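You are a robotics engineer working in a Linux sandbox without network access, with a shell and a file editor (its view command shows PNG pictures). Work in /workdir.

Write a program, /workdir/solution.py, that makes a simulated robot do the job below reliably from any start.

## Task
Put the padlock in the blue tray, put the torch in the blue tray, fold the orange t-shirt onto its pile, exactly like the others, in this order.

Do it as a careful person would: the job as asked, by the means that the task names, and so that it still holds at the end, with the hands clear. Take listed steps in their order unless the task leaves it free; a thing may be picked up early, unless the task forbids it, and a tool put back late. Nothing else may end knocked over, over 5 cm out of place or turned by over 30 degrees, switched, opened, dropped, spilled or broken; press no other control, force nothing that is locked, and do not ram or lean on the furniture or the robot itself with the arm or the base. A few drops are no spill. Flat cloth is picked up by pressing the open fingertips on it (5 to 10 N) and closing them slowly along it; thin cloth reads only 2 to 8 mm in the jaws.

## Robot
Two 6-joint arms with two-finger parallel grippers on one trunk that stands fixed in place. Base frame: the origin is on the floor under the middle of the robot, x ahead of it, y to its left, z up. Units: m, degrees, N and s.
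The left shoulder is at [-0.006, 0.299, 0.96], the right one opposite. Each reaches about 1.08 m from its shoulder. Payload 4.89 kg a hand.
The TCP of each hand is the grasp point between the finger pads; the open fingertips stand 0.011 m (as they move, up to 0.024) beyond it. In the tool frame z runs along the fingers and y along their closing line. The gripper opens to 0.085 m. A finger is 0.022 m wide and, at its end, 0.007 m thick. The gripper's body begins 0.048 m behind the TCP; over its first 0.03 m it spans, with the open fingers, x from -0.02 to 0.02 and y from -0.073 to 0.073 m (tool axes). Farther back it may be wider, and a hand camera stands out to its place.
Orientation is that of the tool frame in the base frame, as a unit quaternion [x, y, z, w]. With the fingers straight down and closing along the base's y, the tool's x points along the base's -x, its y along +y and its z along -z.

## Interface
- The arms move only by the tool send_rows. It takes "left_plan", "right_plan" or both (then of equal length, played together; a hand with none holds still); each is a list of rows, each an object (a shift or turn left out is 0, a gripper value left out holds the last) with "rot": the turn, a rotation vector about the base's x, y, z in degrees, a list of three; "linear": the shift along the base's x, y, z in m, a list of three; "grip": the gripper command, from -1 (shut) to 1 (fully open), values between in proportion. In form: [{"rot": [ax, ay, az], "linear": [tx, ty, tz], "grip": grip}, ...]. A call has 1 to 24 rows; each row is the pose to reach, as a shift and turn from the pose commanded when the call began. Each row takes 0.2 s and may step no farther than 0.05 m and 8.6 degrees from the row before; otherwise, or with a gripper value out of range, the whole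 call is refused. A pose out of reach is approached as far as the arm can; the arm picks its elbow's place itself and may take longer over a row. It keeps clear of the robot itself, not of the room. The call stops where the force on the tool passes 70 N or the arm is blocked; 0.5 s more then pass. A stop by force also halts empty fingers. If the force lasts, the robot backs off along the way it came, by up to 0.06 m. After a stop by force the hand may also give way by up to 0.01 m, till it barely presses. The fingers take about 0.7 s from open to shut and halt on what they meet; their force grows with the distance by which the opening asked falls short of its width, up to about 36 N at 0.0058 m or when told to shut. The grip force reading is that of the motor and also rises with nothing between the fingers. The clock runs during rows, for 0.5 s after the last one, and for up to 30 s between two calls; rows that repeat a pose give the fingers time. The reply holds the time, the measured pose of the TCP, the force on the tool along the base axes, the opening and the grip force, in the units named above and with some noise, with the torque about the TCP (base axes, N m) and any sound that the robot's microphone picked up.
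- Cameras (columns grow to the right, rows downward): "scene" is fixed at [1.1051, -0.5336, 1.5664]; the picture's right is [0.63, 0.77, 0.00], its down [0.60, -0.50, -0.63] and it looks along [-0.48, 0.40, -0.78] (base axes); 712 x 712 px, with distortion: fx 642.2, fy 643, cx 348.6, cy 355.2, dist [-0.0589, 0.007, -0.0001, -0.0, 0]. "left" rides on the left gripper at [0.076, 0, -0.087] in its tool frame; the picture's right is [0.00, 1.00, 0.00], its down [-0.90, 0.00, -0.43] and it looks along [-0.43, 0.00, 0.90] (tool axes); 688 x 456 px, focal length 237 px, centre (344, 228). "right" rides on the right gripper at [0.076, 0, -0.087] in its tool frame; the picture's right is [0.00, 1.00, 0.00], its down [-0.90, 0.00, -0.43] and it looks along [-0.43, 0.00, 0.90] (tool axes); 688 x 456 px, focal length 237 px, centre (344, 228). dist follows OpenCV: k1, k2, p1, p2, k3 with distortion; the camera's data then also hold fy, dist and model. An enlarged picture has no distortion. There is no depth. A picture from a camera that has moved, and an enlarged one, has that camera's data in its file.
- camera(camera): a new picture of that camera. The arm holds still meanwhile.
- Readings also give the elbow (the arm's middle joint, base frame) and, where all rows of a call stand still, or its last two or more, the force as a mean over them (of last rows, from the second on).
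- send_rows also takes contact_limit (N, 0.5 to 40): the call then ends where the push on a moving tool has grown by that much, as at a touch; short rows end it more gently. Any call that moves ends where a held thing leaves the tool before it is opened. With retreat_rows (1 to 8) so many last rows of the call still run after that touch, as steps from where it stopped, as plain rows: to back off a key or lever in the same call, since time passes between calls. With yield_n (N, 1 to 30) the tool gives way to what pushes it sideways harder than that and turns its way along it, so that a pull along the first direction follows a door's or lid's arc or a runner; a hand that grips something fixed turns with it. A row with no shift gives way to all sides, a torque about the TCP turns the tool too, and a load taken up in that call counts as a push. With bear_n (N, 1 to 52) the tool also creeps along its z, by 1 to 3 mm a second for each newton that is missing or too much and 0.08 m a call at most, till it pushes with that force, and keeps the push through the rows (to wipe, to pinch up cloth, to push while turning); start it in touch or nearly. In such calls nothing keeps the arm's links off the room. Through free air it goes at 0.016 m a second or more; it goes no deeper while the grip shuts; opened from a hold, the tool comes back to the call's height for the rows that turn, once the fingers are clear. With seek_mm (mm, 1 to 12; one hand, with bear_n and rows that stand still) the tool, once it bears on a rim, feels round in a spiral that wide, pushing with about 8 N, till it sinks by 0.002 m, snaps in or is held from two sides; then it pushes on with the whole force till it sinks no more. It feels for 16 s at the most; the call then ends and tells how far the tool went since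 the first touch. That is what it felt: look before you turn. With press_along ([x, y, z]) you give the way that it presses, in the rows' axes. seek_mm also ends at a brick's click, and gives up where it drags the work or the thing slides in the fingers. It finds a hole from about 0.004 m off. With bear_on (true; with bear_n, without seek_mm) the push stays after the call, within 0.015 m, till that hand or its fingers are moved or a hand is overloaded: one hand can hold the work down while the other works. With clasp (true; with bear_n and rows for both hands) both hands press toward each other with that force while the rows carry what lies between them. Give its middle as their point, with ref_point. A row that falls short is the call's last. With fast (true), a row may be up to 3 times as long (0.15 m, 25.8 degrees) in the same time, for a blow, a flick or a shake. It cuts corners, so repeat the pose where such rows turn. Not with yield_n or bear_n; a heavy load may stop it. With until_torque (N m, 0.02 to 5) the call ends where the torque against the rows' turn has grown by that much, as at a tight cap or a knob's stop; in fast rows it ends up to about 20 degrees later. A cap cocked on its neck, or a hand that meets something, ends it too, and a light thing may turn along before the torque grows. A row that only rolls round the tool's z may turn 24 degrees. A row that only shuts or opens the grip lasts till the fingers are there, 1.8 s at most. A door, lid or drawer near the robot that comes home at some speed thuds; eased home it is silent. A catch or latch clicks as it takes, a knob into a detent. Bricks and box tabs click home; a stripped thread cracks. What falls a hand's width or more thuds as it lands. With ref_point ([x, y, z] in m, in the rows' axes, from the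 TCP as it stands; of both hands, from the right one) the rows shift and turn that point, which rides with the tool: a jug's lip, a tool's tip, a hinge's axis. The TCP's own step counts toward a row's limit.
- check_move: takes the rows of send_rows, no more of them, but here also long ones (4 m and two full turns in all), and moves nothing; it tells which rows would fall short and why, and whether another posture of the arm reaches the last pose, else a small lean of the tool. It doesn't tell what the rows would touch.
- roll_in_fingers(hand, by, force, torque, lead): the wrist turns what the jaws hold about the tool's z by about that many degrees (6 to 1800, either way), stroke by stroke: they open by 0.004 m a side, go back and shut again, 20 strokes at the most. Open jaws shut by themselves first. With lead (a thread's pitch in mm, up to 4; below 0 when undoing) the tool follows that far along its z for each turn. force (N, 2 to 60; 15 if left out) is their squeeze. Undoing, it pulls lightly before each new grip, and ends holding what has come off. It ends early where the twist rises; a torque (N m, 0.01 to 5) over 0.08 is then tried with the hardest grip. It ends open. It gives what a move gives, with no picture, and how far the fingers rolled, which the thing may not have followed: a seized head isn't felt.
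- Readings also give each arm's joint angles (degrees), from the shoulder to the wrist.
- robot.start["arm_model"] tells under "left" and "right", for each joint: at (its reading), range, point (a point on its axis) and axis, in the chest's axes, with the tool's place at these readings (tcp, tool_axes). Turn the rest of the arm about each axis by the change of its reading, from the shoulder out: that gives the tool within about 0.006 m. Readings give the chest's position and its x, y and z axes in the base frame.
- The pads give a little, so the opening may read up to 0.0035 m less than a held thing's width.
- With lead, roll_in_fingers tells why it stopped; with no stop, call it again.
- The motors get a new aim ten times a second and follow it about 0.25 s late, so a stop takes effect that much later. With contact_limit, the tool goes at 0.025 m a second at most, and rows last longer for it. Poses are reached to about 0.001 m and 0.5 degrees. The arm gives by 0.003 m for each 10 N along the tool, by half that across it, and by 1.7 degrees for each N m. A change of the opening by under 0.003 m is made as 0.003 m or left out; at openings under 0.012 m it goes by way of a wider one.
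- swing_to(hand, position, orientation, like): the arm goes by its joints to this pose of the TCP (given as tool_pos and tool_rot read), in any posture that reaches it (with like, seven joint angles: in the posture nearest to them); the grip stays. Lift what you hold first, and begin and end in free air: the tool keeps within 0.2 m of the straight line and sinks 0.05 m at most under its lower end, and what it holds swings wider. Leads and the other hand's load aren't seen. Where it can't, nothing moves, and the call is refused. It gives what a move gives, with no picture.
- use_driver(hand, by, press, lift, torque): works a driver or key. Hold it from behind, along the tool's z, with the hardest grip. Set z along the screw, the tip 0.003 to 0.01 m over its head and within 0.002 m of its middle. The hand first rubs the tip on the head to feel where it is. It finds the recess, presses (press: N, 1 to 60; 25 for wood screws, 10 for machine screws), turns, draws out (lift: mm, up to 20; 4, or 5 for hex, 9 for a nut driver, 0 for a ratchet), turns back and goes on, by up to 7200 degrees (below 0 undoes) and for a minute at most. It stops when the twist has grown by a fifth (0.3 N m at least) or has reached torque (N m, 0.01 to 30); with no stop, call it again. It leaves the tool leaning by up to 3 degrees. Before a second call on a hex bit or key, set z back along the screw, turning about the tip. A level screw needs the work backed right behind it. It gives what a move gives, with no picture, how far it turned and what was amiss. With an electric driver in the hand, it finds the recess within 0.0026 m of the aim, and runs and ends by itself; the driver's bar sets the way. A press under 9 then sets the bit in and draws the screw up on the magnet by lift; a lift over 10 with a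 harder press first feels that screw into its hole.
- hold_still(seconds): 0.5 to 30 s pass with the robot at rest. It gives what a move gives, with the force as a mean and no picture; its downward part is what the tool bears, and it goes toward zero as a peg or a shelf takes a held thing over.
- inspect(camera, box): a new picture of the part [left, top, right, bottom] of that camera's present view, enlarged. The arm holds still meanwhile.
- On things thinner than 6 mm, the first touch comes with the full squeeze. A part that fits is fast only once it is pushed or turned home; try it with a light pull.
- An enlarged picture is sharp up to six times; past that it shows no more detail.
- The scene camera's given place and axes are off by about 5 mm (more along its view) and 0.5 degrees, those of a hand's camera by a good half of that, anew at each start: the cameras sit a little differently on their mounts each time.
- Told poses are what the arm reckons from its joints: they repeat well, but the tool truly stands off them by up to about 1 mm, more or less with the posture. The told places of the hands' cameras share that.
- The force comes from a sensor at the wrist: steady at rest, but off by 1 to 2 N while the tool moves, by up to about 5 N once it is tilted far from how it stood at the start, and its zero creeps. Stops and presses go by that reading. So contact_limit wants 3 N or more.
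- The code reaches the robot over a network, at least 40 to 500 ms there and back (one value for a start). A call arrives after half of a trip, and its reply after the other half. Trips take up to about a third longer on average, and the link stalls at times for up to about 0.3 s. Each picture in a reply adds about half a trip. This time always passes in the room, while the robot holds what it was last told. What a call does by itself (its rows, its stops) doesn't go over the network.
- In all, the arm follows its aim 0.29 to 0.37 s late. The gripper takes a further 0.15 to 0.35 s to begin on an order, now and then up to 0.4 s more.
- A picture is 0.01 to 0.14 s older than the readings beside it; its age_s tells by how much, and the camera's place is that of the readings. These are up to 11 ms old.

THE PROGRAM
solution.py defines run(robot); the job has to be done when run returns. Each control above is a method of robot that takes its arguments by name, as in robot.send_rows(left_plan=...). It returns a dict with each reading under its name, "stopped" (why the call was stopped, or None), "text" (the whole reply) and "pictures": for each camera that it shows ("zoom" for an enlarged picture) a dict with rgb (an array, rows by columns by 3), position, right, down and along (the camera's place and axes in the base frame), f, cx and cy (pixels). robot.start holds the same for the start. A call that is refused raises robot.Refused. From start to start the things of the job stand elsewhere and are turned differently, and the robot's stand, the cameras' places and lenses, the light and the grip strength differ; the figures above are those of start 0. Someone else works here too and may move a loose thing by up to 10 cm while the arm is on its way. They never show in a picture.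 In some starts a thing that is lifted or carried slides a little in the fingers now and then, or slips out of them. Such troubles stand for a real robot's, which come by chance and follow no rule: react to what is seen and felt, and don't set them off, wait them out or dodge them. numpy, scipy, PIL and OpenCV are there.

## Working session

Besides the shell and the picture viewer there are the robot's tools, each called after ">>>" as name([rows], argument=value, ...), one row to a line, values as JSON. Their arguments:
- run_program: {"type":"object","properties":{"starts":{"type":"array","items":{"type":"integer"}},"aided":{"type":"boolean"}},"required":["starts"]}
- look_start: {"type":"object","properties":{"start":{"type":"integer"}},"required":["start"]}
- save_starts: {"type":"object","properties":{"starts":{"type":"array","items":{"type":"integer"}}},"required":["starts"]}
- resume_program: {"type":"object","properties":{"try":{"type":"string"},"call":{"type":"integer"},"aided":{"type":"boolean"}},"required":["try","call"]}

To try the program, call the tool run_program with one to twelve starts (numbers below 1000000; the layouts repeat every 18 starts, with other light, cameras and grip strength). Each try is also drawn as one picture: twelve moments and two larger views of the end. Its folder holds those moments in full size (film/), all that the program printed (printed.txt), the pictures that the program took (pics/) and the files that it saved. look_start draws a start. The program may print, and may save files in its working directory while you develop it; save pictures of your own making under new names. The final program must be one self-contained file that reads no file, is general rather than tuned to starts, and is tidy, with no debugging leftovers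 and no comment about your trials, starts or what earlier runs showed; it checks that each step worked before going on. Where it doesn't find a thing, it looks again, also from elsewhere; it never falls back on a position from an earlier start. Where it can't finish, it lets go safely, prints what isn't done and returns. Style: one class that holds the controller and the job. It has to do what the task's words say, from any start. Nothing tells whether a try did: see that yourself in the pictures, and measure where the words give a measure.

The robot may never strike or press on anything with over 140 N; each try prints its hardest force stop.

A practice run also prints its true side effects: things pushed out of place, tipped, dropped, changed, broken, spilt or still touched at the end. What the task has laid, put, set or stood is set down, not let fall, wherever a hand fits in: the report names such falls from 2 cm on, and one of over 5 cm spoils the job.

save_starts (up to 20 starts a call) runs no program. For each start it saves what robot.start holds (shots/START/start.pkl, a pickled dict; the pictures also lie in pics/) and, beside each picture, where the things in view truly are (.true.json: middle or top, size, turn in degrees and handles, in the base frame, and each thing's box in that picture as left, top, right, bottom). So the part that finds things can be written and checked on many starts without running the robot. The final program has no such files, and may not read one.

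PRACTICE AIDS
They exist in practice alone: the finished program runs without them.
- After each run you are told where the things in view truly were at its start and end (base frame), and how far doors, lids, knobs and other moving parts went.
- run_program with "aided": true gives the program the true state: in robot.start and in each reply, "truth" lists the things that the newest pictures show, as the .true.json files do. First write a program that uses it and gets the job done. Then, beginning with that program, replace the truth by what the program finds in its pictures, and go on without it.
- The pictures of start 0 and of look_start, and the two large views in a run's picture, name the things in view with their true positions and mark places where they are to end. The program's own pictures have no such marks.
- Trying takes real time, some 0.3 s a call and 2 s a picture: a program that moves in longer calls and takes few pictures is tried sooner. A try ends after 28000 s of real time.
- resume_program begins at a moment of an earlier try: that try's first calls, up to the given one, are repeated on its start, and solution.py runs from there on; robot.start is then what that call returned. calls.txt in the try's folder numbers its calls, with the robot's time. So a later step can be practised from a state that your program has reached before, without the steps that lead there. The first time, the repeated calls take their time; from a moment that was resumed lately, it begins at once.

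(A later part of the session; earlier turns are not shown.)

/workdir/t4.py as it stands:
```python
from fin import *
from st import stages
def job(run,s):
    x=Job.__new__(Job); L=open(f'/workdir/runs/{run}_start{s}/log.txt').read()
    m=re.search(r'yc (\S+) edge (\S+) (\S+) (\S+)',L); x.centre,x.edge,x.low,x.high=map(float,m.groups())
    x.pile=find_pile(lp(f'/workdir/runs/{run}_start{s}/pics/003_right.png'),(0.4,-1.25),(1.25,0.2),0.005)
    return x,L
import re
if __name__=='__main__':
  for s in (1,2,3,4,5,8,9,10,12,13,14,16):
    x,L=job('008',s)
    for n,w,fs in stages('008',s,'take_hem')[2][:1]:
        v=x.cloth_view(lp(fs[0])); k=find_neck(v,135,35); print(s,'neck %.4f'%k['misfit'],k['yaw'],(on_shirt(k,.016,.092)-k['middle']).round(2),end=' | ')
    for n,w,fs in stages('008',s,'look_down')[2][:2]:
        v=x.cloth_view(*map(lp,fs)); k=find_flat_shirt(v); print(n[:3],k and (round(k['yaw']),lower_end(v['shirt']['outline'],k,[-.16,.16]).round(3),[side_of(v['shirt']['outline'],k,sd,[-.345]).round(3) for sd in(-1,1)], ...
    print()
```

```bash
cd /workdir && cat ev.py; for s in 216 217 219 220 222 225 226 227 228 230 231 233; do echo "== $s"; grep -E 'SETBACK|HALF|ERROR|Traceback|!!' runs/014_start$s/log.txt | grep -v 'contact' | cut -c1-170 | head -20; done
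```

```text
"""ev.py run starts...: compact event list"""
import sys,re,glob
SKIP=('haul','haul_pair','pinch','guide','let_go','stretch','look_closely','carry','pick_up','set_down','slide_pile','slide_tray','look_at_pile','take_lowest','take_tip','look_down','move_tray','search')
for s in sys.argv[2:] or sorted(d.split('start')[1] for d in glob.glob(f'/workdir/runs/{sys.argv[1]}_start*')):
    L=open(f'/workdir/runs/{sys.argv[1]}_start{s}/log.txt').read().split('\n'); out=[]; last=''; t=0
    for l in L:
        m=re.match(r'\[ *(\d+)\] t=(\S+) (\S+)',l)
        if m:
            t=float(m.group(2)); w=[a for a in m.group(3).split('<') if a not in SKIP]
            w=w[0] if w else m.group(3).split('<')[-1]
            if w!=last and w not in('spread','fold_onto_pile','survey','lay_again','lay_afresh'): out.append(f'{w}@{t:.0f}'.replace('take_','').replace('put_in_tray','tray').replace('lay_by_',''))
            last=w
        elif l.startswith('   pic'):
            if 'spread' in l and 'look_down' in l and 'left' in l: out.append('p'+l.split()[1][:3])
        elif '!!' in l and 'as much as was asked' not in l: out.append('!!'+re.sub(r'approached as far as the arm can|the commanded pose.*','',l[9:])[:100])
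        elif l.startswith('SETBACK'): out.append('**'+l[8:]+'**')
        elif l.startswith(('HALF','ERROR')): out.append(l[:70])
    print(s,' '.join(out),'\n')
== 216
     !! ["stopped in row 1 (left hand): the force on the tool changed by as much as was asked; the commanded pose now lies on the row's line, as far along as the tool got
     !! ["stopped in row 1 (left hand): the force on the tool changed by as much as was asked; the commanded pose now lies on the row's line, as far along as the tool got
     !! ["stopped in row 3 (left hand): the force on the tool changed by as much as was asked; the commanded pose now lies on the row's line, as far along as the tool got
     !! ["stopped in row 1 (right hand): the force on the tool changed by as much as was asked; the commanded pose now lies on the row's line, as far along as the tool go
     !! ["stopped in row 1 (right hand): the force on the tool changed by as much as was asked; the commanded pose now lies on the row's line, as far along as the tool go
     !! ["stopped in row 2 (right hand): the force on the tool changed by as much as was asked; the commanded pose now lies on the row's line, as far along as the tool go
     !! ["stopped in row 2 (right hand): the force on the tool changed by as much as was asked; the commanded pose now lies on the row's line, as far along as the tool go
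     !! ["stopped in row 2 (left hand): the force on the tool changed by as much as was asked; the commanded pose now lies on the row's line, as far along as the tool got
     !! ["stopped in row 2 (right hand): the force on the tool changed by as much as was asked; the commanded pose now lies on the row's line, as far along as the tool go
     !! ["stopped in row 3 (left hand): the force on the tool changed by as much as was asked; the commanded pose now lies on the row's line, as far along as the tool got
     !! ["stopped in row 3 (right hand): the force on the tool changed by as much as was asked; the commanded pose now lies on the row's line, as far along as the tool go
     !! ["stopped in row 1 (right hand): the force on the tool changed by as much as was asked; the commanded pose now lies on the row's line, as far along as the tool go
     !! ["stopped in row 1 (right hand): the force on the tool changed by as much as was asked; the commanded pose now lies on the row's line, as far along as the tool go
HALF [0.7922, -0.196] -91.2 0.029 0.3525
== 217
     !! ["stopped in row 1 (left hand): the force on the tool changed by as much as was asked; the commanded pose now lies on the row's line, as far along as the tool got
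     !! ["stopped in row 1 (left hand): the force on the tool changed by as much as was asked; the commanded pose now lies on the row's line, as far along as the tool got
     !! ["stopped in row 2 (left hand): the force on the tool changed by as much as was asked; the commanded pose now lies on the row's line, as far along as the tool got
     !! ["stopped in row 1 (left hand): the force on the tool changed by as much as was asked; the commanded pose now lies on the row's line, as far along as the tool got
     !! ["stopped in row 1 (left hand): the force on the tool changed by as much as was asked; the commanded pose now lies on the row's line, as far along as the tool got
     !! ["stopped in row 1 (left hand): the force on the tool changed by as much as was asked; the commanded pose now lies on the row's line, as far along as the tool got
     !! ["stopped in row 1 (right hand): the force on the tool changed by as much as was asked; the commanded pose now lies on the row's line, as far along as the tool go
     !! ["stopped in row 1 (left hand): the force on the tool changed by as much as was asked; the commanded pose now lies on the row's line, as far along as the tool got
     !! ["stopped in row 2 (left hand): the force on the tool changed by as much as was asked; the commanded pose now lies on the row's line, as far along as the tool got
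HALF [0.734, -0.0325] -90.0 0.0175 0.3755
ERROR 0.033 [0.6700000000000002, -0.3199999999999997] 2.0
SETBACK the shirt does not lie neatly on its pile
     !! ['stopped in row 2 (right hand): the held thing left the tool; the commanded pose is now the measured one']
     !! ["stopped in row 3 (left hand): the force on the tool changed by as much as was asked; the commanded pose now lies on the row's line, as far along as the tool got
     !! ["stopped in row 1 (left hand): the force on the tool changed by as much as was asked; the commanded pose now lies on the row's line, as far along as the tool got
     !! ["stopped in row 1 (left hand): the force on the tool changed by as much as was asked; the commanded pose now lies on the row's line, as far along as the tool got
     !! ["stopped in row 1 (right hand): the force on the tool changed by as much as was asked; the commanded pose now lies on the row's line, as far along as the tool go
     !! ["stopped in row 1 (left hand): the force on the tool changed by as much as was asked; the commanded pose now lies on the row's line, as far along as the tool got
HALF [0.7513, -0.025] -90.9 0.027 0.3633
== 219
     !! ['stopped in row 4 (left hand): the held thing left the tool; the commanded pose is now the measured one']
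SETBACK the padlock slipped out of the jaws
     !! ["stopped in row 1 (left hand): the force on the tool changed by as much as was asked; the commanded pose now lies on the row's line, as far along as the tool got
     !! ["stopped in row 1 (left hand): the force on the tool changed by as much as was asked; the commanded pose now lies on the row's line, as far along as the tool got
     !! ["stopped in row 3 (left hand): the force on the tool changed by as much as was asked; the commanded pose now lies on the row's line, as far along as the tool got
     !! ["stopped in row 1 (left hand): the force on the tool changed by as much as was asked; the commanded pose now lies on the row's line, as far along as the tool got
     !! ["stopped in row 2 (left hand): the force on the tool changed by as much as was asked; the commanded pose now lies on the row's line, as far along as the tool got
     !! ["stopped in row 2 (left hand): the force on the tool changed by as much as was asked; the commanded pose now lies on the row's line, as far along as the tool got
     !! ["stopped in row 2 (left hand): the force on the tool changed by as much as was asked; the commanded pose now lies on the row's line, as far along as the tool got
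     !! ["stopped in row 1 (left hand): the force on the tool changed by as much as was asked; the commanded pose now lies on the row's line, as far along as the tool got
     !! ["stopped in row 1 (right hand): the force on the tool changed by as much as was asked; the commanded pose now lies on the row's line, as far along as the tool go
     !! ["stopped in row 2 (right hand): the force on the tool changed by as much as was asked; the commanded pose now lies on the row's line, as far along as the tool go
     !! ["stopped in row 3 (right hand): the force on the tool changed by as much as was asked; the commanded pose now lies on the row's line, as far along as the tool go
     !! ["stopped in row 1 (right hand): the force on the tool changed by as much as was asked; the commanded pose now lies on the row's line, as far along as the tool go
     !! ["stopped in row 2 (right hand): the force on the tool changed by as much as was asked; the commanded pose now lies on the row's line, as far along as the tool go
     !! ["stopped in row 2 (right hand): the force on the tool changed by as much as was asked; the commanded pose now lies on the row's line, as far along as the tool go
     !! ["stopped in row 2 (left hand): the force on the tool changed by as much as was asked; the commanded pose now lies on the row's line, as far along as the tool got
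HALF [0.6598, -0.063] -90.0 0.0186 0.3626
ERROR 0.0734 [0.6075000000000002, -0.3749999999999997] -7.5
SETBACK the shirt does not lie neatly on its pile
== 220
     !! ["stopped in row 1 (left hand): the force on the tool changed by as much as was asked; the commanded pose now lies on the row's line, as far along as the tool got
     !! ["stopped in row 1 (left hand): the force on the tool changed by as much as was asked; the commanded pose now lies on the row's line, as far along as the tool got
     !! ["stopped in row 2 (left hand): the force on the tool changed by as much as was asked; the commanded pose now lies on the row's line, as far along as the tool got
     !! ["stopped in row 1 (right hand): the force on the tool changed by as much as was asked; the commanded pose now lies on the row's line, as far along as the tool go
     !! ["stopped in row 3 (left hand): the force on the tool changed by as much as was asked; the commanded pose now lies on the row's line, as far along as the tool got
     !! ["stopped in row 1 (right hand): the force on the tool changed by as much as was asked; the commanded pose now lies on the row's line, as far along as the tool go
HALF [0.7902, -0.0565] -91.4 0.0259 0.3631
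ERROR 0.0185 [0.7275000000000003, -0.29499999999999965] 3.0
== 222
     !! ["stopped in row 1 (left hand): the force on the tool changed by as much as was asked; the commanded pose now lies on the row's line, as far along as the tool got
     !! ["stopped in row 1 (left hand): the force on the tool changed by as much as was asked; the commanded pose now lies on the row's line, as far along as the tool got
SETBACK the torch did not come between the jaws
     !! ["stopped in row 1 (left hand): the force on the tool changed by as much as was asked; the commanded pose now lies on the row's line, as far along as the tool got
SETBACK the torch did not come between the jaws
     !! ["stopped in row 1 (left hand): the force on the tool changed by as much as was asked; the commanded pose now lies on the row's line, as far along as the tool got
SETBACK the torch did not come between the jaws
     !! ["stopped in row 1 (left hand): the force on the tool changed by as much as was asked; the commanded pose now lies on the row's line, as far along as the tool got
SETBACK the torch did not come between the jaws
     !! ["stopped in row 1 (left hand): the force on the tool changed by as much as was asked; the commanded pose now lies on the row's line, as far along as the tool got
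SETBACK the torch did not come between the jaws
     !! ["stopped in row 1 (left hand): the force on the tool changed by as much as was asked; the commanded pose now lies on the row's line, as far along as the tool got
SETBACK the torch did not come between the jaws
     !! ["stopped in row 1 (left hand): the force on the tool changed by as much as was asked; the commanded pose now lies on the row's line, as far along as the tool got
SETBACK the torch did not come between the jaws
     !! ["stopped in row 1 (left hand): the force on the tool changed by as much as was asked; the commanded pose now lies on the row's line, as far along as the tool got
SETBACK the torch did not come between the jaws
== 225
     !! ["stopped in row 1 (left hand): the force on the tool changed by as much as was asked; the commanded pose now lies on the row's line, as far along as the tool got
     !! ["stopped in row 1 (left hand): the force on the tool changed by as much as was asked; the commanded pose now lies on the row's line, as far along as the tool got
     !! ["stopped in row 3 (left hand): the force on the tool changed by as much as was asked; the commanded pose now lies on the row's line, as far along as the tool got
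     !! ["stopped in row 1 (right hand): the force on the tool changed by as much as was asked; the commanded pose now lies on the row's line, as far along as the tool go
     !! ["stopped in row 3 (right hand): the force on the tool changed by as much as was asked; the commanded pose now lies on the row's line, as far along as the tool go
     !! ["stopped in row 2 (left hand): the force on the tool changed by as much as was asked; the commanded pose now lies on the row's line, as far along as the tool got
HALF [0.7771, 0.0068] -88.4 0.0292 0.3562
ERROR 0.0205 [0.7300000000000002, -0.3024999999999996] 1.0
     !! ['stopped in row 5 (right hand): the force on the tool passed its limit at 70 N (the readings are from after the stop); the commanded pose is now the measured one
     !! ['stopped in row 11 (right hand): the force on the tool passed its limit at 70 N (the readings are from after the stop); the commanded pose is now the measured on
== 226
     !! ["stopped in row 1 (left hand): the force on the tool changed by as much as was asked; the commanded pose now lies on the row's line, as far along as the tool got
     !! ["stopped in row 1 (left hand): the force on the tool changed by as much as was asked; the commanded pose now lies on the row's line, as far along as the tool got
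SETBACK the torch is not in the tray
SETBACK the torch has been moved
SETBACK the torch has been moved
SETBACK the torch has been moved
SETBACK the torch or the tray is not to be seen
SETBACK the torch has been moved
SETBACK lost sight of it
SETBACK the torch has been moved
== 227
     !! ["stopped in row 1 (left hand): the force on the tool changed by as much as was asked; the commanded pose now lies on the row's line, as far along as the tool got
     !! ["stopped in row 1 (left hand): the force on the tool changed by as much as was asked; the commanded pose now lies on the row's line, as far along as the tool got
     !! ["stopped in row 2 (left hand): the force on the tool changed by as much as was asked; the commanded pose now lies on the row's line, as far along as the tool got
     !! ["stopped in row 3 (left hand): the force on the tool changed by as much as was asked; the commanded pose now lies on the row's line, as far along as the tool got
     !! ["stopped in row 2 (right hand): the force on the tool changed by as much as was asked; the commanded pose now lies on the row's line, as far along as the tool go
     !! ["stopped in row 3 (right hand): the force on the tool changed by as much as was asked; the commanded pose now lies on the row's line, as far along as the tool go
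     !! ["stopped in row 3 (left hand): the force on the tool changed by as much as was asked; the commanded pose now lies on the row's line, as far along as the tool got
     !! ["stopped in row 3 (right hand): the force on the tool changed by as much as was asked; the commanded pose now lies on the row's line, as far along as the tool go
     !! ["stopped in row 2 (left hand): the force on the tool changed by as much as was asked; the commanded pose now lies on the row's line, as far along as the tool got
     !! ["stopped in row 3 (left hand): the force on the tool changed by as much as was asked; the commanded pose now lies on the row's line, as far along as the tool got
     !! ["stopped in row 3 (left hand): the force on the tool changed by as much as was asked; the commanded pose now lies on the row's line, as far along as the tool got
     !! ["stopped in row 1 (right hand): the force on the tool changed by as much as was asked; the commanded pose now lies on the row's line, as far along as the tool go
== 228
     !! ["stopped in row 1 (left hand): the force on the tool changed by as much as was asked; the commanded pose now lies on the row's line, as far along as the tool got
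     !! ["stopped in row 1 (left hand): the force on the tool changed by as much as was asked; the commanded pose now lies on the row's line, as far along as the tool got
     !! ["stopped in row 3 (left hand): the force on the tool changed by as much as was asked; the commanded pose now lies on the row's line, as far along as the tool got
     !! ["stopped in row 1 (left hand): the force on the tool changed by as much as was asked; the commanded pose now lies on the row's line, as far along as the tool got
     !! ["stopped in row 3 (left hand): the force on the tool changed by as much as was asked; the commanded pose now lies on the row's line, as far along as the tool got
     !! ["stopped in row 1 (left hand): the force on the tool changed by as much as was asked; the commanded pose now lies on the row's line, as far along as the tool got
     !! ["stopped in row 1 (left hand): the force on the tool changed by as much as was asked; the commanded pose now lies on the row's line, as far along as the tool got
     !! ["stopped in row 1 (left hand): the force on the tool changed by as much as was asked; the commanded pose now lies on the row's line, as far along as the tool got
     !! ['right hand out of reach, approached as far as the arm can: row 1 (row 1: the arm would meet the other arm; short by 0.012 m and 2.0 degrees)']
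SETBACK a pinch missed the shirt
     !! ['stopped in row 2 (left hand): the arm was blocked (arm near the other arm); the commanded pose is now the measured one']
SETBACK a pinch missed the shirt
     !! ['right hand out of reach, approached as far as the arm can: row 1 (row 1: the arm would meet the other arm; short by 0.011 m and 2.0 degrees)']
SETBACK a pinch missed the shirt
     !! ['stopped in row 2 (left hand): the arm was blocked (arm near the other arm); the commanded pose is now the measured one']
SETBACK a pinch missed the shirt
     !! ['right hand out of reach, approached as far as the arm can: row 1 (row 1: the arm would meet the other arm; short by 0.01 m and 1.0 degrees)']
SETBACK a pinch missed the shirt
     !! ['right hand out of reach, approached as far as the arm can: row 1 (row 1: the arm would meet the other arm; short by 0.012 m and 2.0 degrees)']
SETBACK a pinch missed the shirt
== 230
     !! ["stopped in row 1 (left hand): the force on the tool changed by as much as was asked; the commanded pose now lies on the row's line, as far along as the tool got
     !! ["stopped in row 1 (left hand): the force on the tool changed by as much as was asked; the commanded pose now lies on the row's line, as far along as the tool got
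     !! ["stopped in row 2 (right hand): the force on the tool changed by as much as was asked; the commanded pose now lies on the row's line, as far along as the tool go
     !! ["stopped in row 1 (left hand): the force on the tool changed by as much as was asked; the commanded pose now lies on the row's line, as far along as the tool got
     !! ["stopped in row 3 (left hand): the force on the tool changed by as much as was asked; the commanded pose now lies on the row's line, as far along as the tool got
     !! ["stopped in row 3 (right hand): the force on the tool changed by as much as was asked; the commanded pose now lies on the row's line, as far along as the tool go
     !! ["stopped in row 1 (left hand): the force on the tool changed by as much as was asked; the commanded pose now lies on the row's line, as far along as the tool got
     !! ["stopped in row 3 (right hand): the force on the tool changed by as much as was asked; the commanded pose now lies on the row's line, as far along as the tool go
     !! ["stopped in row 1 (right hand): the force on the tool changed by as much as was asked; the commanded pose now lies on the row's line, as far along as the tool go
     !! ["stopped in row 1 (left hand): the force on the tool changed by as much as was asked; the commanded pose now lies on the row's line, as far along as the tool got
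HALF [0.8043, 0.0468] -91.4 0.0318 0.3638
ERROR 0.0828 [0.8025000000000004, -0.25499999999999967] 4.5
SETBACK the shirt does not lie neatly on its pile
     !! ['stopped in row 13 (right hand): the held thing left the tool; the commanded pose is now the measured one']
SETBACK the shirt slipped out of the jaws
SETBACK a pinch missed the shirt
     !! ["stopped in row 2 (left hand): the force on the tool changed by as much as was asked; the commanded pose now lies on the row's line, as far along as the tool got
     !! ["stopped in row 1 (right hand): the force on the tool changed by as much as was asked; the commanded pose now lies on the row's line, as far along as the tool go
== 231
     !! ["stopped in row 1 (left hand): the force on the tool changed by as much as was asked; the commanded pose now lies on the row's line, as far along as the tool got
     !! ["stopped in row 1 (left hand): the force on the tool changed by as much as was asked; the commanded pose now lies on the row's line, as far along as the tool got
     !! ["stopped in row 2 (right hand): the force on the tool changed by as much as was asked; the commanded pose now lies on the row's line, as far along as the tool go
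     !! ["stopped in row 3 (left hand): the force on the tool changed by as much as was asked; the commanded pose now lies on the row's line, as far along as the tool got
     !! ["stopped in row 1 (left hand): the force on the tool changed by as much as was asked; the commanded pose now lies on the row's line, as far along as the tool got
     !! ["stopped in row 3 (right hand): the force on the tool changed by as much as was asked; the commanded pose now lies on the row's line, as far along as the tool go
     !! ["stopped in row 2 (left hand): the force on the tool changed by as much as was asked; the commanded pose now lies on the row's line, as far along as the tool got
     !! ["stopped in row 1 (right hand): the force on the tool changed by as much as was asked; the commanded pose now lies on the row's line, as far along as the tool go
HALF [0.8082, 0.039] -90.3 0.0297 0.358
ERROR 0.0225 [0.7775000000000003, -0.27499999999999963] -1.0
== 233
     !! ['stopped in row 2 (left hand): the held thing left the tool; the commanded pose is now the measured one']
SETBACK the padlock slipped out of the jaws
     !! ["stopped in row 1 (left hand): the force on the tool changed by as much as was asked; the commanded pose now lies on the row's line, as far along as the tool got
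     !! ["stopped in row 1 (left hand): the force on the tool changed by as much as was asked; the commanded pose now lies on the row's line, as far along as the tool got
     !! ["stopped in row 3 (left hand): the force on the tool changed by as much as was asked; the commanded pose now lies on the row's line, as far along as the tool got
     !! ["stopped in row 1 (left hand): the force on the tool changed by as much as was asked; the commanded pose now lies on the row's line, as far along as the tool got
     !! ["stopped in row 3 (left hand): the force on the tool changed by as much as was asked; the commanded pose now lies on the row's line, as far along as the tool got
     !! ["stopped in row 1 (left hand): the force on the tool changed by as much as was asked; the commanded pose now lies on the row's line, as far along as the tool got
     !! ["stopped in row 3 (left hand): the force on the tool changed by as much as was asked; the commanded pose now lies on the row's line, as far along as the tool got
     !! ["stopped in row 1 (left hand): the force on the tool changed by as much as was asked; the commanded pose now lies on the row's line, as far along as the tool got
     !! ["stopped in row 3 (left hand): the force on the tool changed by as much as was asked; the commanded pose now lies on the row's line, as far along as the tool got
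     !! ["stopped in row 1 (left hand): the force on the tool changed by as much as was asked; the commanded pose now lies on the row's line, as far along as the tool got
     !! ["stopped in row 2 (left hand): the force on the tool changed by as much as was asked; the commanded pose now lies on the row's line, as far along as the tool got
     !! ["stopped in row 2 (left hand): the force on the tool changed by as much as was asked; the commanded pose now lies on the row's line, as far along as the tool got
     !! ["stopped in row 1 (left hand): the force on the tool changed by as much as was asked; the commanded pose now lies on the row's line, as far along as the tool got
     !! ["stopped in row 2 (left hand): the force on the tool changed by as much as was asked; the commanded pose now lies on the row's line, as far along as the tool got
HALF [0.7605, 0.0053] -91.3 0.0267 0.3677
```

```bash
cd /workdir && (python3 t5.py c1 'look_down<spread|take_shoulder' 014 216 217 219 220 225 & python3 t5.py c2 'look_down<spread|take_shoulder' 014 227 228 230 231 233; wait); python3 -c "
from PIL import Image; print(Image.open('view/c1.png').size,Image.open('view/c2.png').size)"
```

```text
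(1572, 1480) (1572, 1665)
```

```bash
cd /workdir && python3 ev.py 014 | cut -c1-1100
```

```text
216 tray@4 make_room@45 p059 heap@66 ends@74 p084 two@119 shoulder@128 side@146 p101 two@155 side@166 p110 ends@181 p132 ends@232 p151 ends@275 p169 ends@320 p190 ends@371 p208 two@410 side@420 p216 two@428 side@438 p224 fold_in_half@444 measure_half@458 HALF [0.7922, -0.196] -91.2 0.029 0.3525 move_pile@463 fold_line@489 lay_on_pile@495 

217 tray@6 make_room@57 move_pile@78 p069 heap@95 ends@105 p094 two@152 side@161 p103 two@172 side@182 p112 two@192 side@202 p121 two@213 side@222 p129 two@233 side@244 p138 two@254 side@265 p146 fold_in_half@273 measure_half@289 HALF [0.734, -0.0325] -90.0 0.0175 0.3755 move_pile@297 fold_line@314 lay_on_pile@319 fold_error@335 ERROR 0.033 [0.6700000000000002, -0.3199999999999997] 2.0 **the shirt does not lie neatly on its pile** put_down@339 clear_pile@342 put_down@348 make_room@361 move_pile@364 !!'stopped in row 2 (right hand): the held thing left the tool;  p194 heap@382 ends@393 p214 two@441 side@452 p222 two@462 side@473 p230 two@484 side@494 p238 two@504 side@514 p245 fold_in_half@521 measure_half@536 HALF [0.7513, -0.025] -90.9 0.027 0.3633 move_pile@544 fold_line@561 lay_on_pile@567 

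219 tray@6 !!'stopped in row 4 (left hand): the held thing left the tool;  **the padlock slipped out of the jaws** make_room@83 move_pile@102 p089 heap@119 ends@129 p113 two@179 shoulder@190 side@212 p129 two@222 side@234 p138 two@245 side@255 p146 two@266 side@277 p155 two@287 side@298 p163 two@308 side@319 p171 ends@337 p189 two@380 shoulder@392 side@412 p204 two@422 side@432 p212 two@442 side@453 p220 fold_in_half@460 measure_half@477 HALF [0.6598, -0.063] -90.0 0.0186 0.3626 move_pile@484 fold_line@500 lay_on_pile@506 fold_error@523 ERROR 0.0734 [0.6075000000000002, -0.3749999999999997] -7.5 **the shirt does not lie neatly on its pile** put_down@526 clear_pile@529 put_down@535 make_room@549 move_pile@552 p265 heap@570 ends@581 **the shirt is not to be seen** 

220 tray@4 make_room@50 move_pile@68 p068 heap@83 ends@94 p093 two@139 shoulder@149 side@168 p110 two@178 side@187 p118 fold_in_half@193 measure_half@208 HALF [0.7902, -0.0565] -91.4 0.0259 0.3631 move_pile@214 fold_line@231 lay_on_pile@237 fold_error@254 ERROR 0.0185 [0.7275000000000003, -0.29499999999999965] 3.0 put_down@258 put_back@260 move_pile@263 put_back@295 

222 tray@5 **the torch did not come between the jaws** **the torch did not come between the jaws** **the torch did not come between the jaws** **the torch did not come between the jaws** **the torch did not come between the jaws** **the torch did not come between the jaws** **the torch did not come between the jaws** **the torch did not come between the jaws** 

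225 tray@5 make_room@58 move_pile@78 p077 heap@107 ends@116 p102 two@166 shoulder@176 side@197 p119 two@207 side@217 p127 fold_in_half@225 measure_half@240 HALF [0.7771, 0.0068] -88.4 0.0292 0.3562 move_pile@247 fold_line@262 lay_on_pile@268 fold_error@284 ERROR 0.0205 [0.7300000000000002, -0.3024999999999996] 1.0 put_down@288 put_back@291 move_pile@295 !!'stopped in row 5 (right hand): the force on the tool passed its limit at 70 N (the readings are fro !!'stopped in row 11 (right hand): the force on the tool passed its limit at 70 N (the readings are fr put_back@326 

226 tray@5 **the torch is not in the tray** **the torch has been moved** **the torch has been moved** **the torch has been moved** **the torch or the tray is not to be seen** **the torch has been moved** **lost sight of it** **the torch has been moved** 

227 tray@5 make_room@53 move_pile@70 p067 heap@86 ends@96 p093 ends@149 p113 ends@196 p132 ends@244 p146 ends@280 p165 ends@329 p184 ends@375 p197 ends@409 p217 ends@463 p235 two@502 

228 tray@6 make_room@64 move_pile@86 p071 heap@105 ends@115 p096 two@167 shoulder@178 side@201 p113 two@212 side@222 p121 two@234 side@244 p130 two@256 side@266 p138 fold_in_half@274 !!'right hand out of reach, : row 1 (row 1: the arm would meet the other arm; short by 0.012 m and 2.0 **a pinch missed the shirt** put_down@280 make_room@283 p147 fold_in_half@292 !!'stopped in row 2 (left hand): the arm was blocked (arm near the other arm);  **a pinch missed the shirt** put_down@297 make_room@301 p156 fold_in_half@311 !!'right hand out of reach, : row 1 (row 1: the arm would meet the other arm; short by 0.011 m and 2.0 **a pinch missed the shirt** put_down@317 make_room@320 p165 fold_in_half@330 !!'stopped in row 2 (left hand): the arm was blocked (arm near the other arm);  **a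 pinch missed the shirt** put_down@336 make_room@339 p174 fold_in_half@348 !!'right hand out of reach, : row 1 (row 1: the arm would meet the other arm; short by 0.01 m and 1.0  **a pinch missed the shirt** put_down@353 make_room@356 p183 fold_in_half@365 !!'right hand out of reach, : row 1 (row 1: the arm would 

230 tray@6 make_room@47 move_pile@63 p068 heap@79 ends@90 p092 two@132 shoulder@142 side@162 p109 ends@178 p130 two@215 shoulder@225 side@246 p145 two@255 side@264 p153 two@273 side@282 p161 fold_in_half@289 measure_half@304 HALF [0.8043, 0.0468] -91.4 0.0318 0.3638 move_pile@309 fold_line@324 lay_on_pile@330 fold_error@346 ERROR 0.0828 [0.8025000000000004, -0.25499999999999967] 4.5 **the shirt does not lie neatly on its pile** put_down@348 clear_pile@352 put_down@357 make_room@370 move_pile@373 p214 heap@401 ends@407 !!'stopped in row 13 (right hand): the held thing left the tool;  **the shirt slipped out of the jaws** put_down@411 p222 ends@425 **a pinch missed the shirt** put_down@433 p235 heap@446 ends@456 p255 two@498 shoulder@508 

231 tray@6 make_room@53 p061 heap@74 ends@84 p086 ends@135 p107 two@174 shoulder@185 side@206 p123 two@215 side@224 p132 two@234 side@244 p140 fold_in_half@250 measure_half@264 HALF [0.8082, 0.039] -90.3 0.0297 0.358 move_pile@270 fold_line@285 lay_on_pile@291 fold_error@308 ERROR 0.0225 [0.7775000000000003, -0.27499999999999963] -1.0 put_down@311 put_back@314 move_pile@316 put_back@335 

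233 tray@6 !!'stopped in row 2 (left hand): the held thing left the tool;  **the padlock slipped out of the jaws** make_room@83 move_pile@103 p089 heap@121 ends@130 p112 two@180 shoulder@192 side@214 p129 two@225 side@234 p137 ends@254 p157 two@298 shoulder@310 side@333 p172 two@343 side@352 p180 ends@371 p199 ends@419 p217 two@463 side@474 p224 two@485 side@496 p232 fold_in_half@503 measure_half@518 HALF [0.7605, 0.0053] -91.3 0.0267 0.3677 move_pile@525 fold_line@542 
```

View /workdir/view/c1.png

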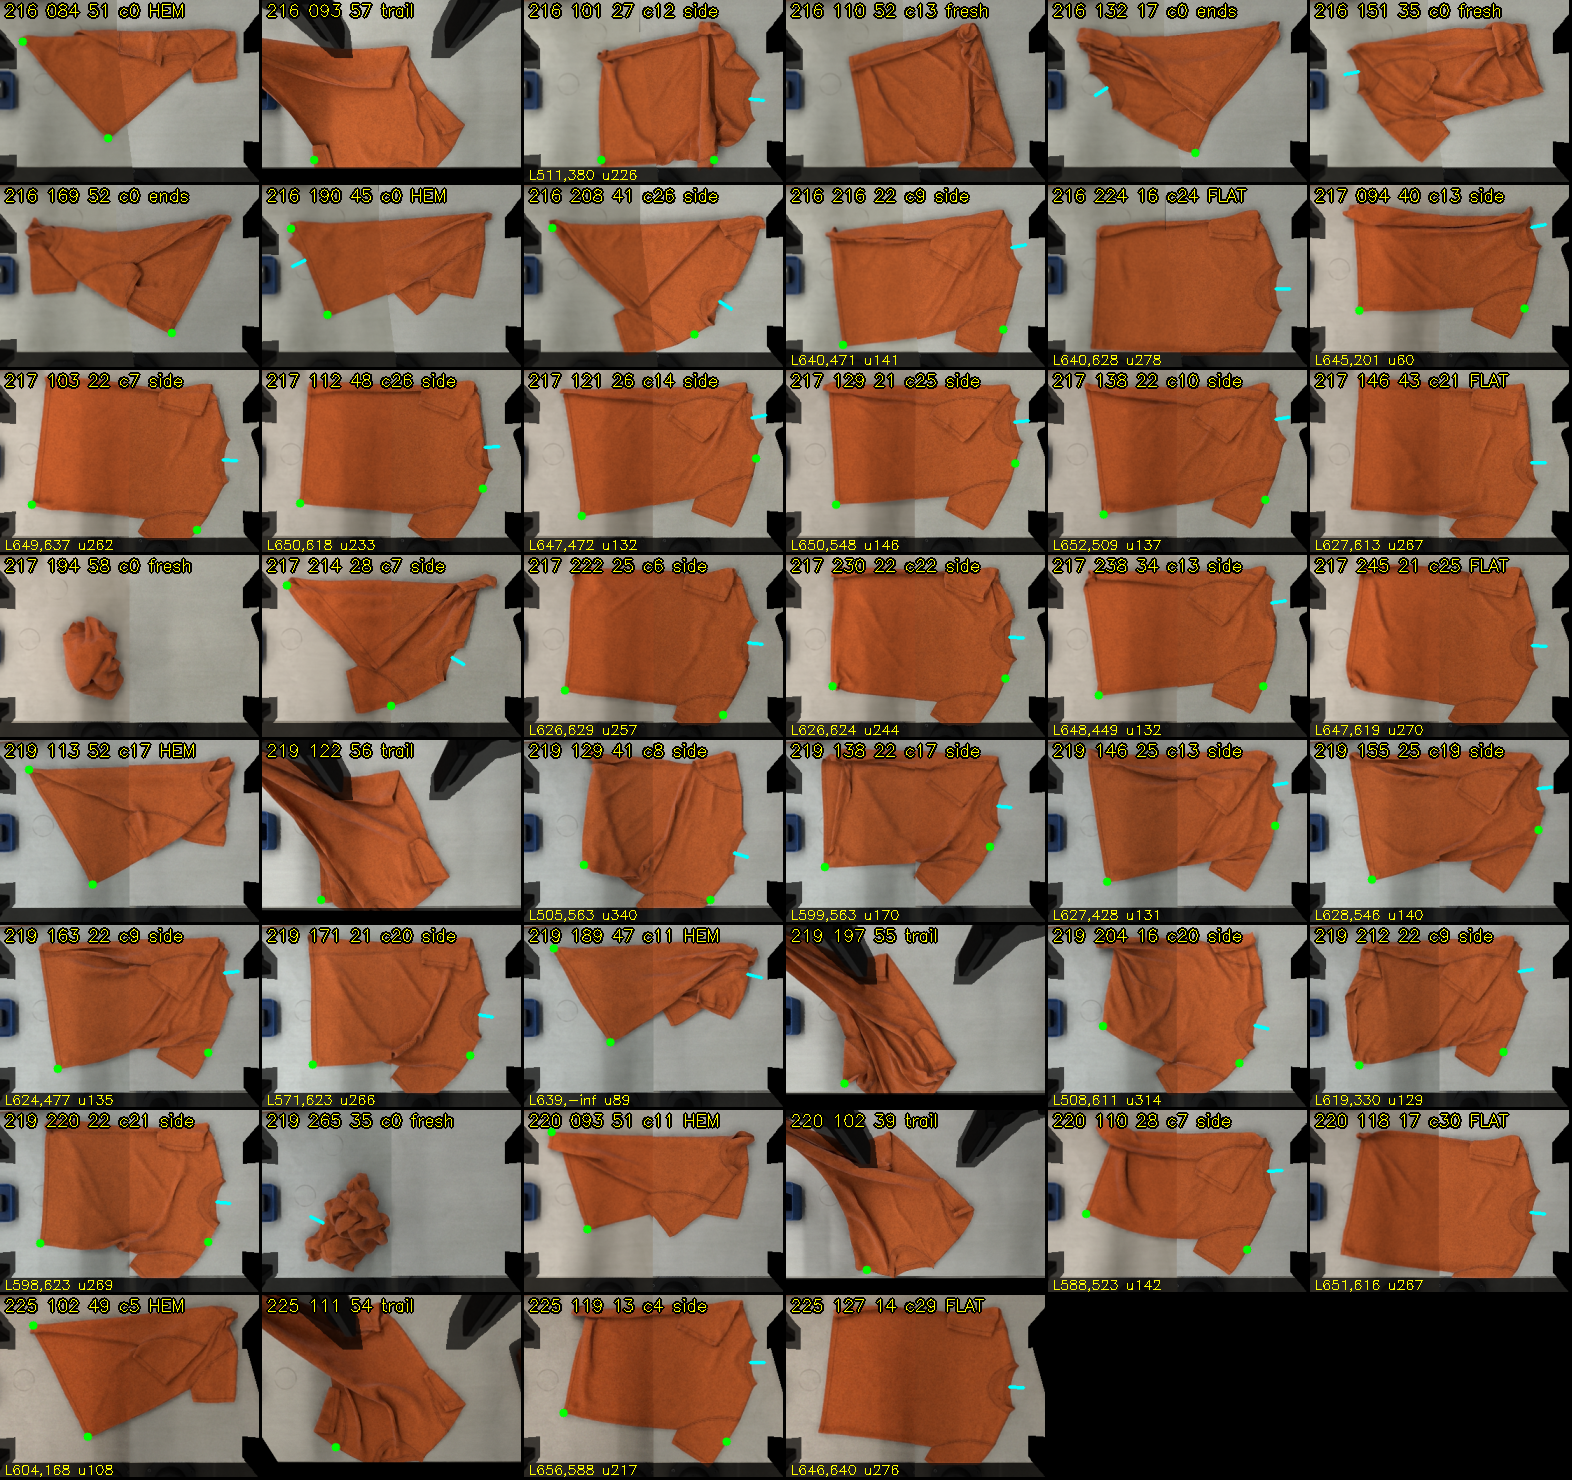

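View /workdir/view/c2.png

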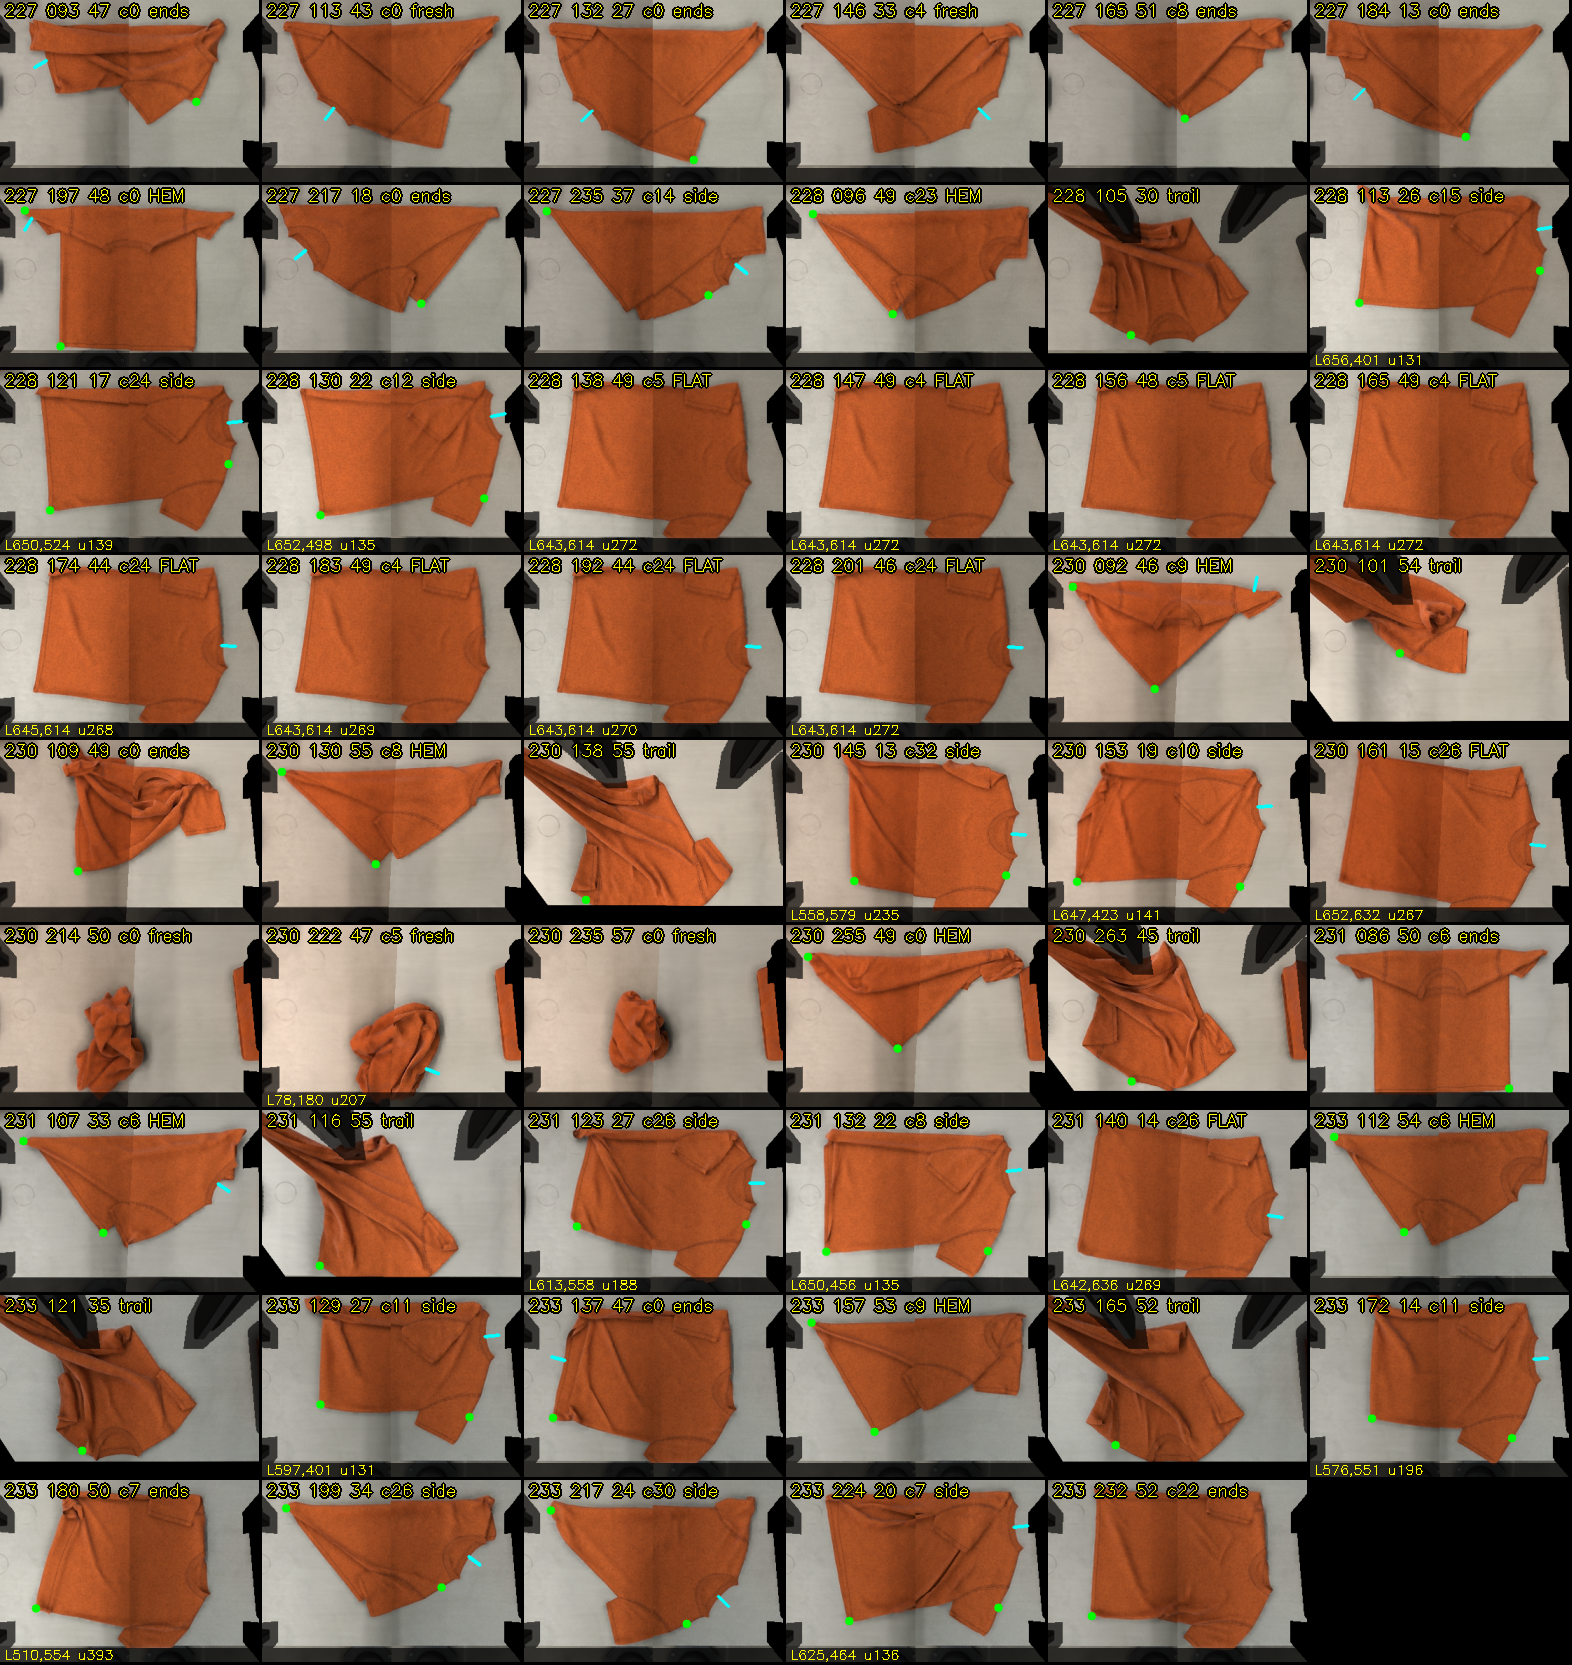

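```bash
cd /workdir && sed -n 1,200p runs/014_start222/log.txt | grep -n -A22 'pic 01[0-2]' | cut -c1-190 | head -48; echo; grep -v '!!' runs/014_start226/log.txt | sed -n 22,75p | cut -c1-170
```

```text
9:   pic 010_left.png pick_up<put_in_tray
10-[   24] t=10.8 pick_up<put_in_tray n=3 | l [0.649, -0.083, 0.798] F[0.2, -0.6, 0.1] w64.4
11-[   27] t=13.1 pick_up<put_in_tray n=1 | l [0.649, -0.083, 0.766] F[-0.2, -0.6, 0.3] w64.4
12-[   31] t=15.6 pick_up<put_in_tray n=1 | l [0.649, -0.083, 0.766] F[0.0, -0.7, 0.4] w42.0
13-[   33] t=17.0 carry<pick_up<put_in_tray n=2 | l [0.649, -0.082, 0.811] F[-0.3, -0.2, -1.9] w42.0
14-[   38] t=19.4 carry<set_down<put_in_tray n=7 | l [0.833, 0.182, 0.812] F[0.1, -0.4, -1.6] w42.0
15-   pic 018_left.png set_down<put_in_tray
16-[   45] t=22.9 set_down<put_in_tray n=1 | l [0.833, 0.182, 0.77] F[-0.2, 0.1, -1.4] w42.0
17-     !! ["stopped in row 1 (left hand): the force on the tool changed by as much as was asked; the commanded pose now lies on the row's line, as far along as the tool got"]
18-[   49] t=25.3 set_down<put_in_tray n=5 | l [0.833, 0.182, 0.87] F[-0.1, -0.2, -0.1] w54.5
19-[   52] t=27.4 put_in_tray n=1 | l [0.868, 0.156, 0.947] F[0.1, -0.2, 0.2] w85.3
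20-   pic 023_left.png put_in_tray
21-[   55] t=29.0 look_closely<put_in_tray n=1 | l [0.881, 0.148, 0.949] F[0.3, -0.4, 0.1] w85.3
22-   pic 026_left.png look_closely<put_in_tray
23-[   59] t=31.1 look_closely<put_in_tray n=2 | l [0.731, 0.254, 0.884] F[0.4, -0.3, -0.1] w85.3
24-   pic 028_left.png look_closely<put_in_tray
25-[   63] t=33.6 pick_up<put_in_tray n=5 | l [0.671, 0.256, 0.836] F[0.1, -0.2, -0.2] w85.3
26-   pic 030_left.png pick_up<put_in_tray
27-[   66] t=35.7 pick_up<put_in_tray n=3 | l [0.672, 0.256, 0.798] F[0.0, -0.3, 0.1] w64.4
28-[   69] t=37.7 pick_up<put_in_tray n=1 | l [0.672, 0.255, 0.785] F[0.1, -0.6, 0.3] w64.4
29-     !! ["stopped in row 1 (left hand): the force on the tool changed by as much as was asked; the commanded pose now lies on the row's line, as far along as the tool got"]
30-[   71] t=39.3 pick_up<put_in_tray n=3 | l [0.671, 0.255, 0.865] F[-0.4, -0.4, -0.6] w64.4
31-SETBACK the torch did not come between the jaws

[   66] t=30.6 look_closely<put_in_tray n=2 | l [0.574, 0.302, 0.883] F[0.0, 0.2, 0.6] w85.1
   pic 028_left.png look_closely<put_in_tray
[   70] t=32.8 pick_up<put_in_tray n=5 | l [0.512, 0.302, 0.835] F[0.6, 0.6, 0.3] w85.1
   pic 030_left.png pick_up<put_in_tray
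[   74] t=34.7 pick_up<put_in_tray n=3 | l [0.512, 0.302, 0.797] F[0.1, 0.5, 1.4] w64.3
[   78] t=36.9 pick_up<put_in_tray n=1 | l [0.513, 0.303, 0.766] F[-0.4, 0.3, 0.7] w64.3
[   82] t=39.2 pick_up<put_in_tray n=1 | l [0.513, 0.303, 0.766] F[-0.4, 0.4, 0.8] w41.9
[   84] t=40.5 carry<pick_up<put_in_tray n=2 | l [0.513, 0.303, 0.812] F[0.4, 0.0, -0.7] w41.9
[   91] t=43.4 carry<set_down<put_in_tray n=10 | l [0.648, 0.26, 0.811] F[-1.2, 0.4, 0.1] w41.9
   pic 038_left.png set_down<put_in_tray
   pic 039_scene.png tray_from_afar<set_down<put_in_tray
[  102] t=45.9 carry<set_down<put_in_tray n=3 | l [0.76, 0.259, 0.812] F[-0.3, 0.3, 0.5] w41.9
   pic 041_left.png set_down<put_in_tray
   pic 042_scene.png tray_from_afar<set_down<put_in_tray
[  111] t=48.0 carry<set_down<put_in_tray n=3 | l [0.86, 0.299, 0.812] F[0.0, -0.2, -0.2] w41.9
   pic 044_left.png set_down<put_in_tray
   pic 045_scene.png tray_from_afar<set_down<put_in_tray
[  119] t=50.5 carry<set_down<put_in_tray n=3 | l [0.931, 0.373, 0.811] F[0.5, -0.4, -0.5] w41.9
   pic 047_left.png set_down<put_in_tray
   pic 048_scene.png tray_from_afar<set_down<put_in_tray
[  128] t=53.6 set_down<put_in_tray n=1 | l [0.932, 0.372, 0.78] F[0.1, 0.8, 1.7] w41.9
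[  131] t=55.9 set_down<put_in_tray n=5 | l [0.932, 0.372, 0.88] F[-0.4, 0.7, 0.1] w54.1
[  133] t=57.6 put_in_tray n=4 | l [0.938, 0.389, 0.954] F[-0.3, 0.4, 0.4] w84.8
   pic 053_left.png put_in_tray
SETBACK the torch is not in the tray
[  137] t=59.6 search<put_in_tray n=3 | l [0.71, 0.299, 1.093] F[0.0, 0.2, 0.9] w84.8 | r [0.5, -0.55, 1.2] F[-0.4, -0.6, 0.5] w85.1
   pic 055_left.png search<put_in_tray
[  140] t=61.2 search<put_in_tray n=1 | l [0.712, 0.3, 1.093] F[0.3, 0.1, 0.1] w84.8 | r [0.5, -0.55, 1.2] F[-0.1, -0.8, 0.6] w85.1
   pic 057_left.png search<put_in_tray
   pic 058_scene.png search<put_in_tray
[  145] t=63.6 look_closely<put_in_tray n=4 | l [0.953, 0.464, 0.958] F[0.0, 0.6, 0.1] w84.8
   pic 060_left.png look_closely<put_in_tray
[  149] t=65.2 look_closely<put_in_tray n=2 | l [0.971, 0.374, 0.903] F[0.3, 0.6, 0.0] w84.8
   pic 062_left.png look_closely<put_in_tray
[  152] t=67.3 pick_up<put_in_tray n=4 | l [0.929, 0.37, 0.836] F[0.0, 1.2, 0.4] w84.8
   pic 065_left.png pick_up<put_in_tray
SETBACK the torch has been moved
[  157] t=69.5 search<put_in_tray n=4 | l [0.71, 0.299, 1.093] F[0.7, -0.2, 0.5] w84.8 | r [0.5, -0.55, 1.2] F[-0.1, -0.5, -0.1] w85.1
   pic 067_left.png search<put_in_tray
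[  159] t=71.0 search<put_in_tray n=1 | l [0.711, 0.301, 1.093] F[0.6, -0.1, 0.3] w84.8 | r [0.5, -0.55, 1.2] F[-0.1, -0.9, 0.4] w85.1
   pic 069_left.png search<put_in_tray
   pic 070_scene.png search<put_in_tray
[  165] t=73.4 look_closely<put_in_tray n=4 | l [0.953, 0.463, 0.959] F[-0.2, 0.2, 0.6] w84.8
   pic 072_left.png look_closely<put_in_tray
[  168] t=75.2 look_closely<put_in_tray n=2 | l [0.97, 0.375, 0.901] F[0.2, 0.5, 0.1] w84.8
   pic 074_left.png look_closely<put_in_tray
[  171] t=77.2 pick_up<put_in_tray n=4 | l [0.929, 0.369, 0.838] F[-0.2, 0.5, 0.7] w84.8
   pic 077_left.png pick_up<put_in_tray
SETBACK the torch has been moved
[  176] t=80.2 search<put_in_tray n=4 | l [0.711, 0.3, 1.093] F[0.0, 0.5, 0.8] w84.8 | r [0.501, -0.55, 1.2] F[-0.5, -1.3, -0.4] w85.1
   pic 079_left.png search<put_in_tray
[  179] t=82.6 search<put_in_tray n=1 | l [0.71, 0.3, 1.093] F[-0.1, 0.3, 0.1] w84.8 | r [0.5, -0.55, 1.2] F[-0.4, -1.2, -0.5] w85.1
   pic 082_left.png search<put_in_tray
   pic 083_scene.png search<put_in_tray
```

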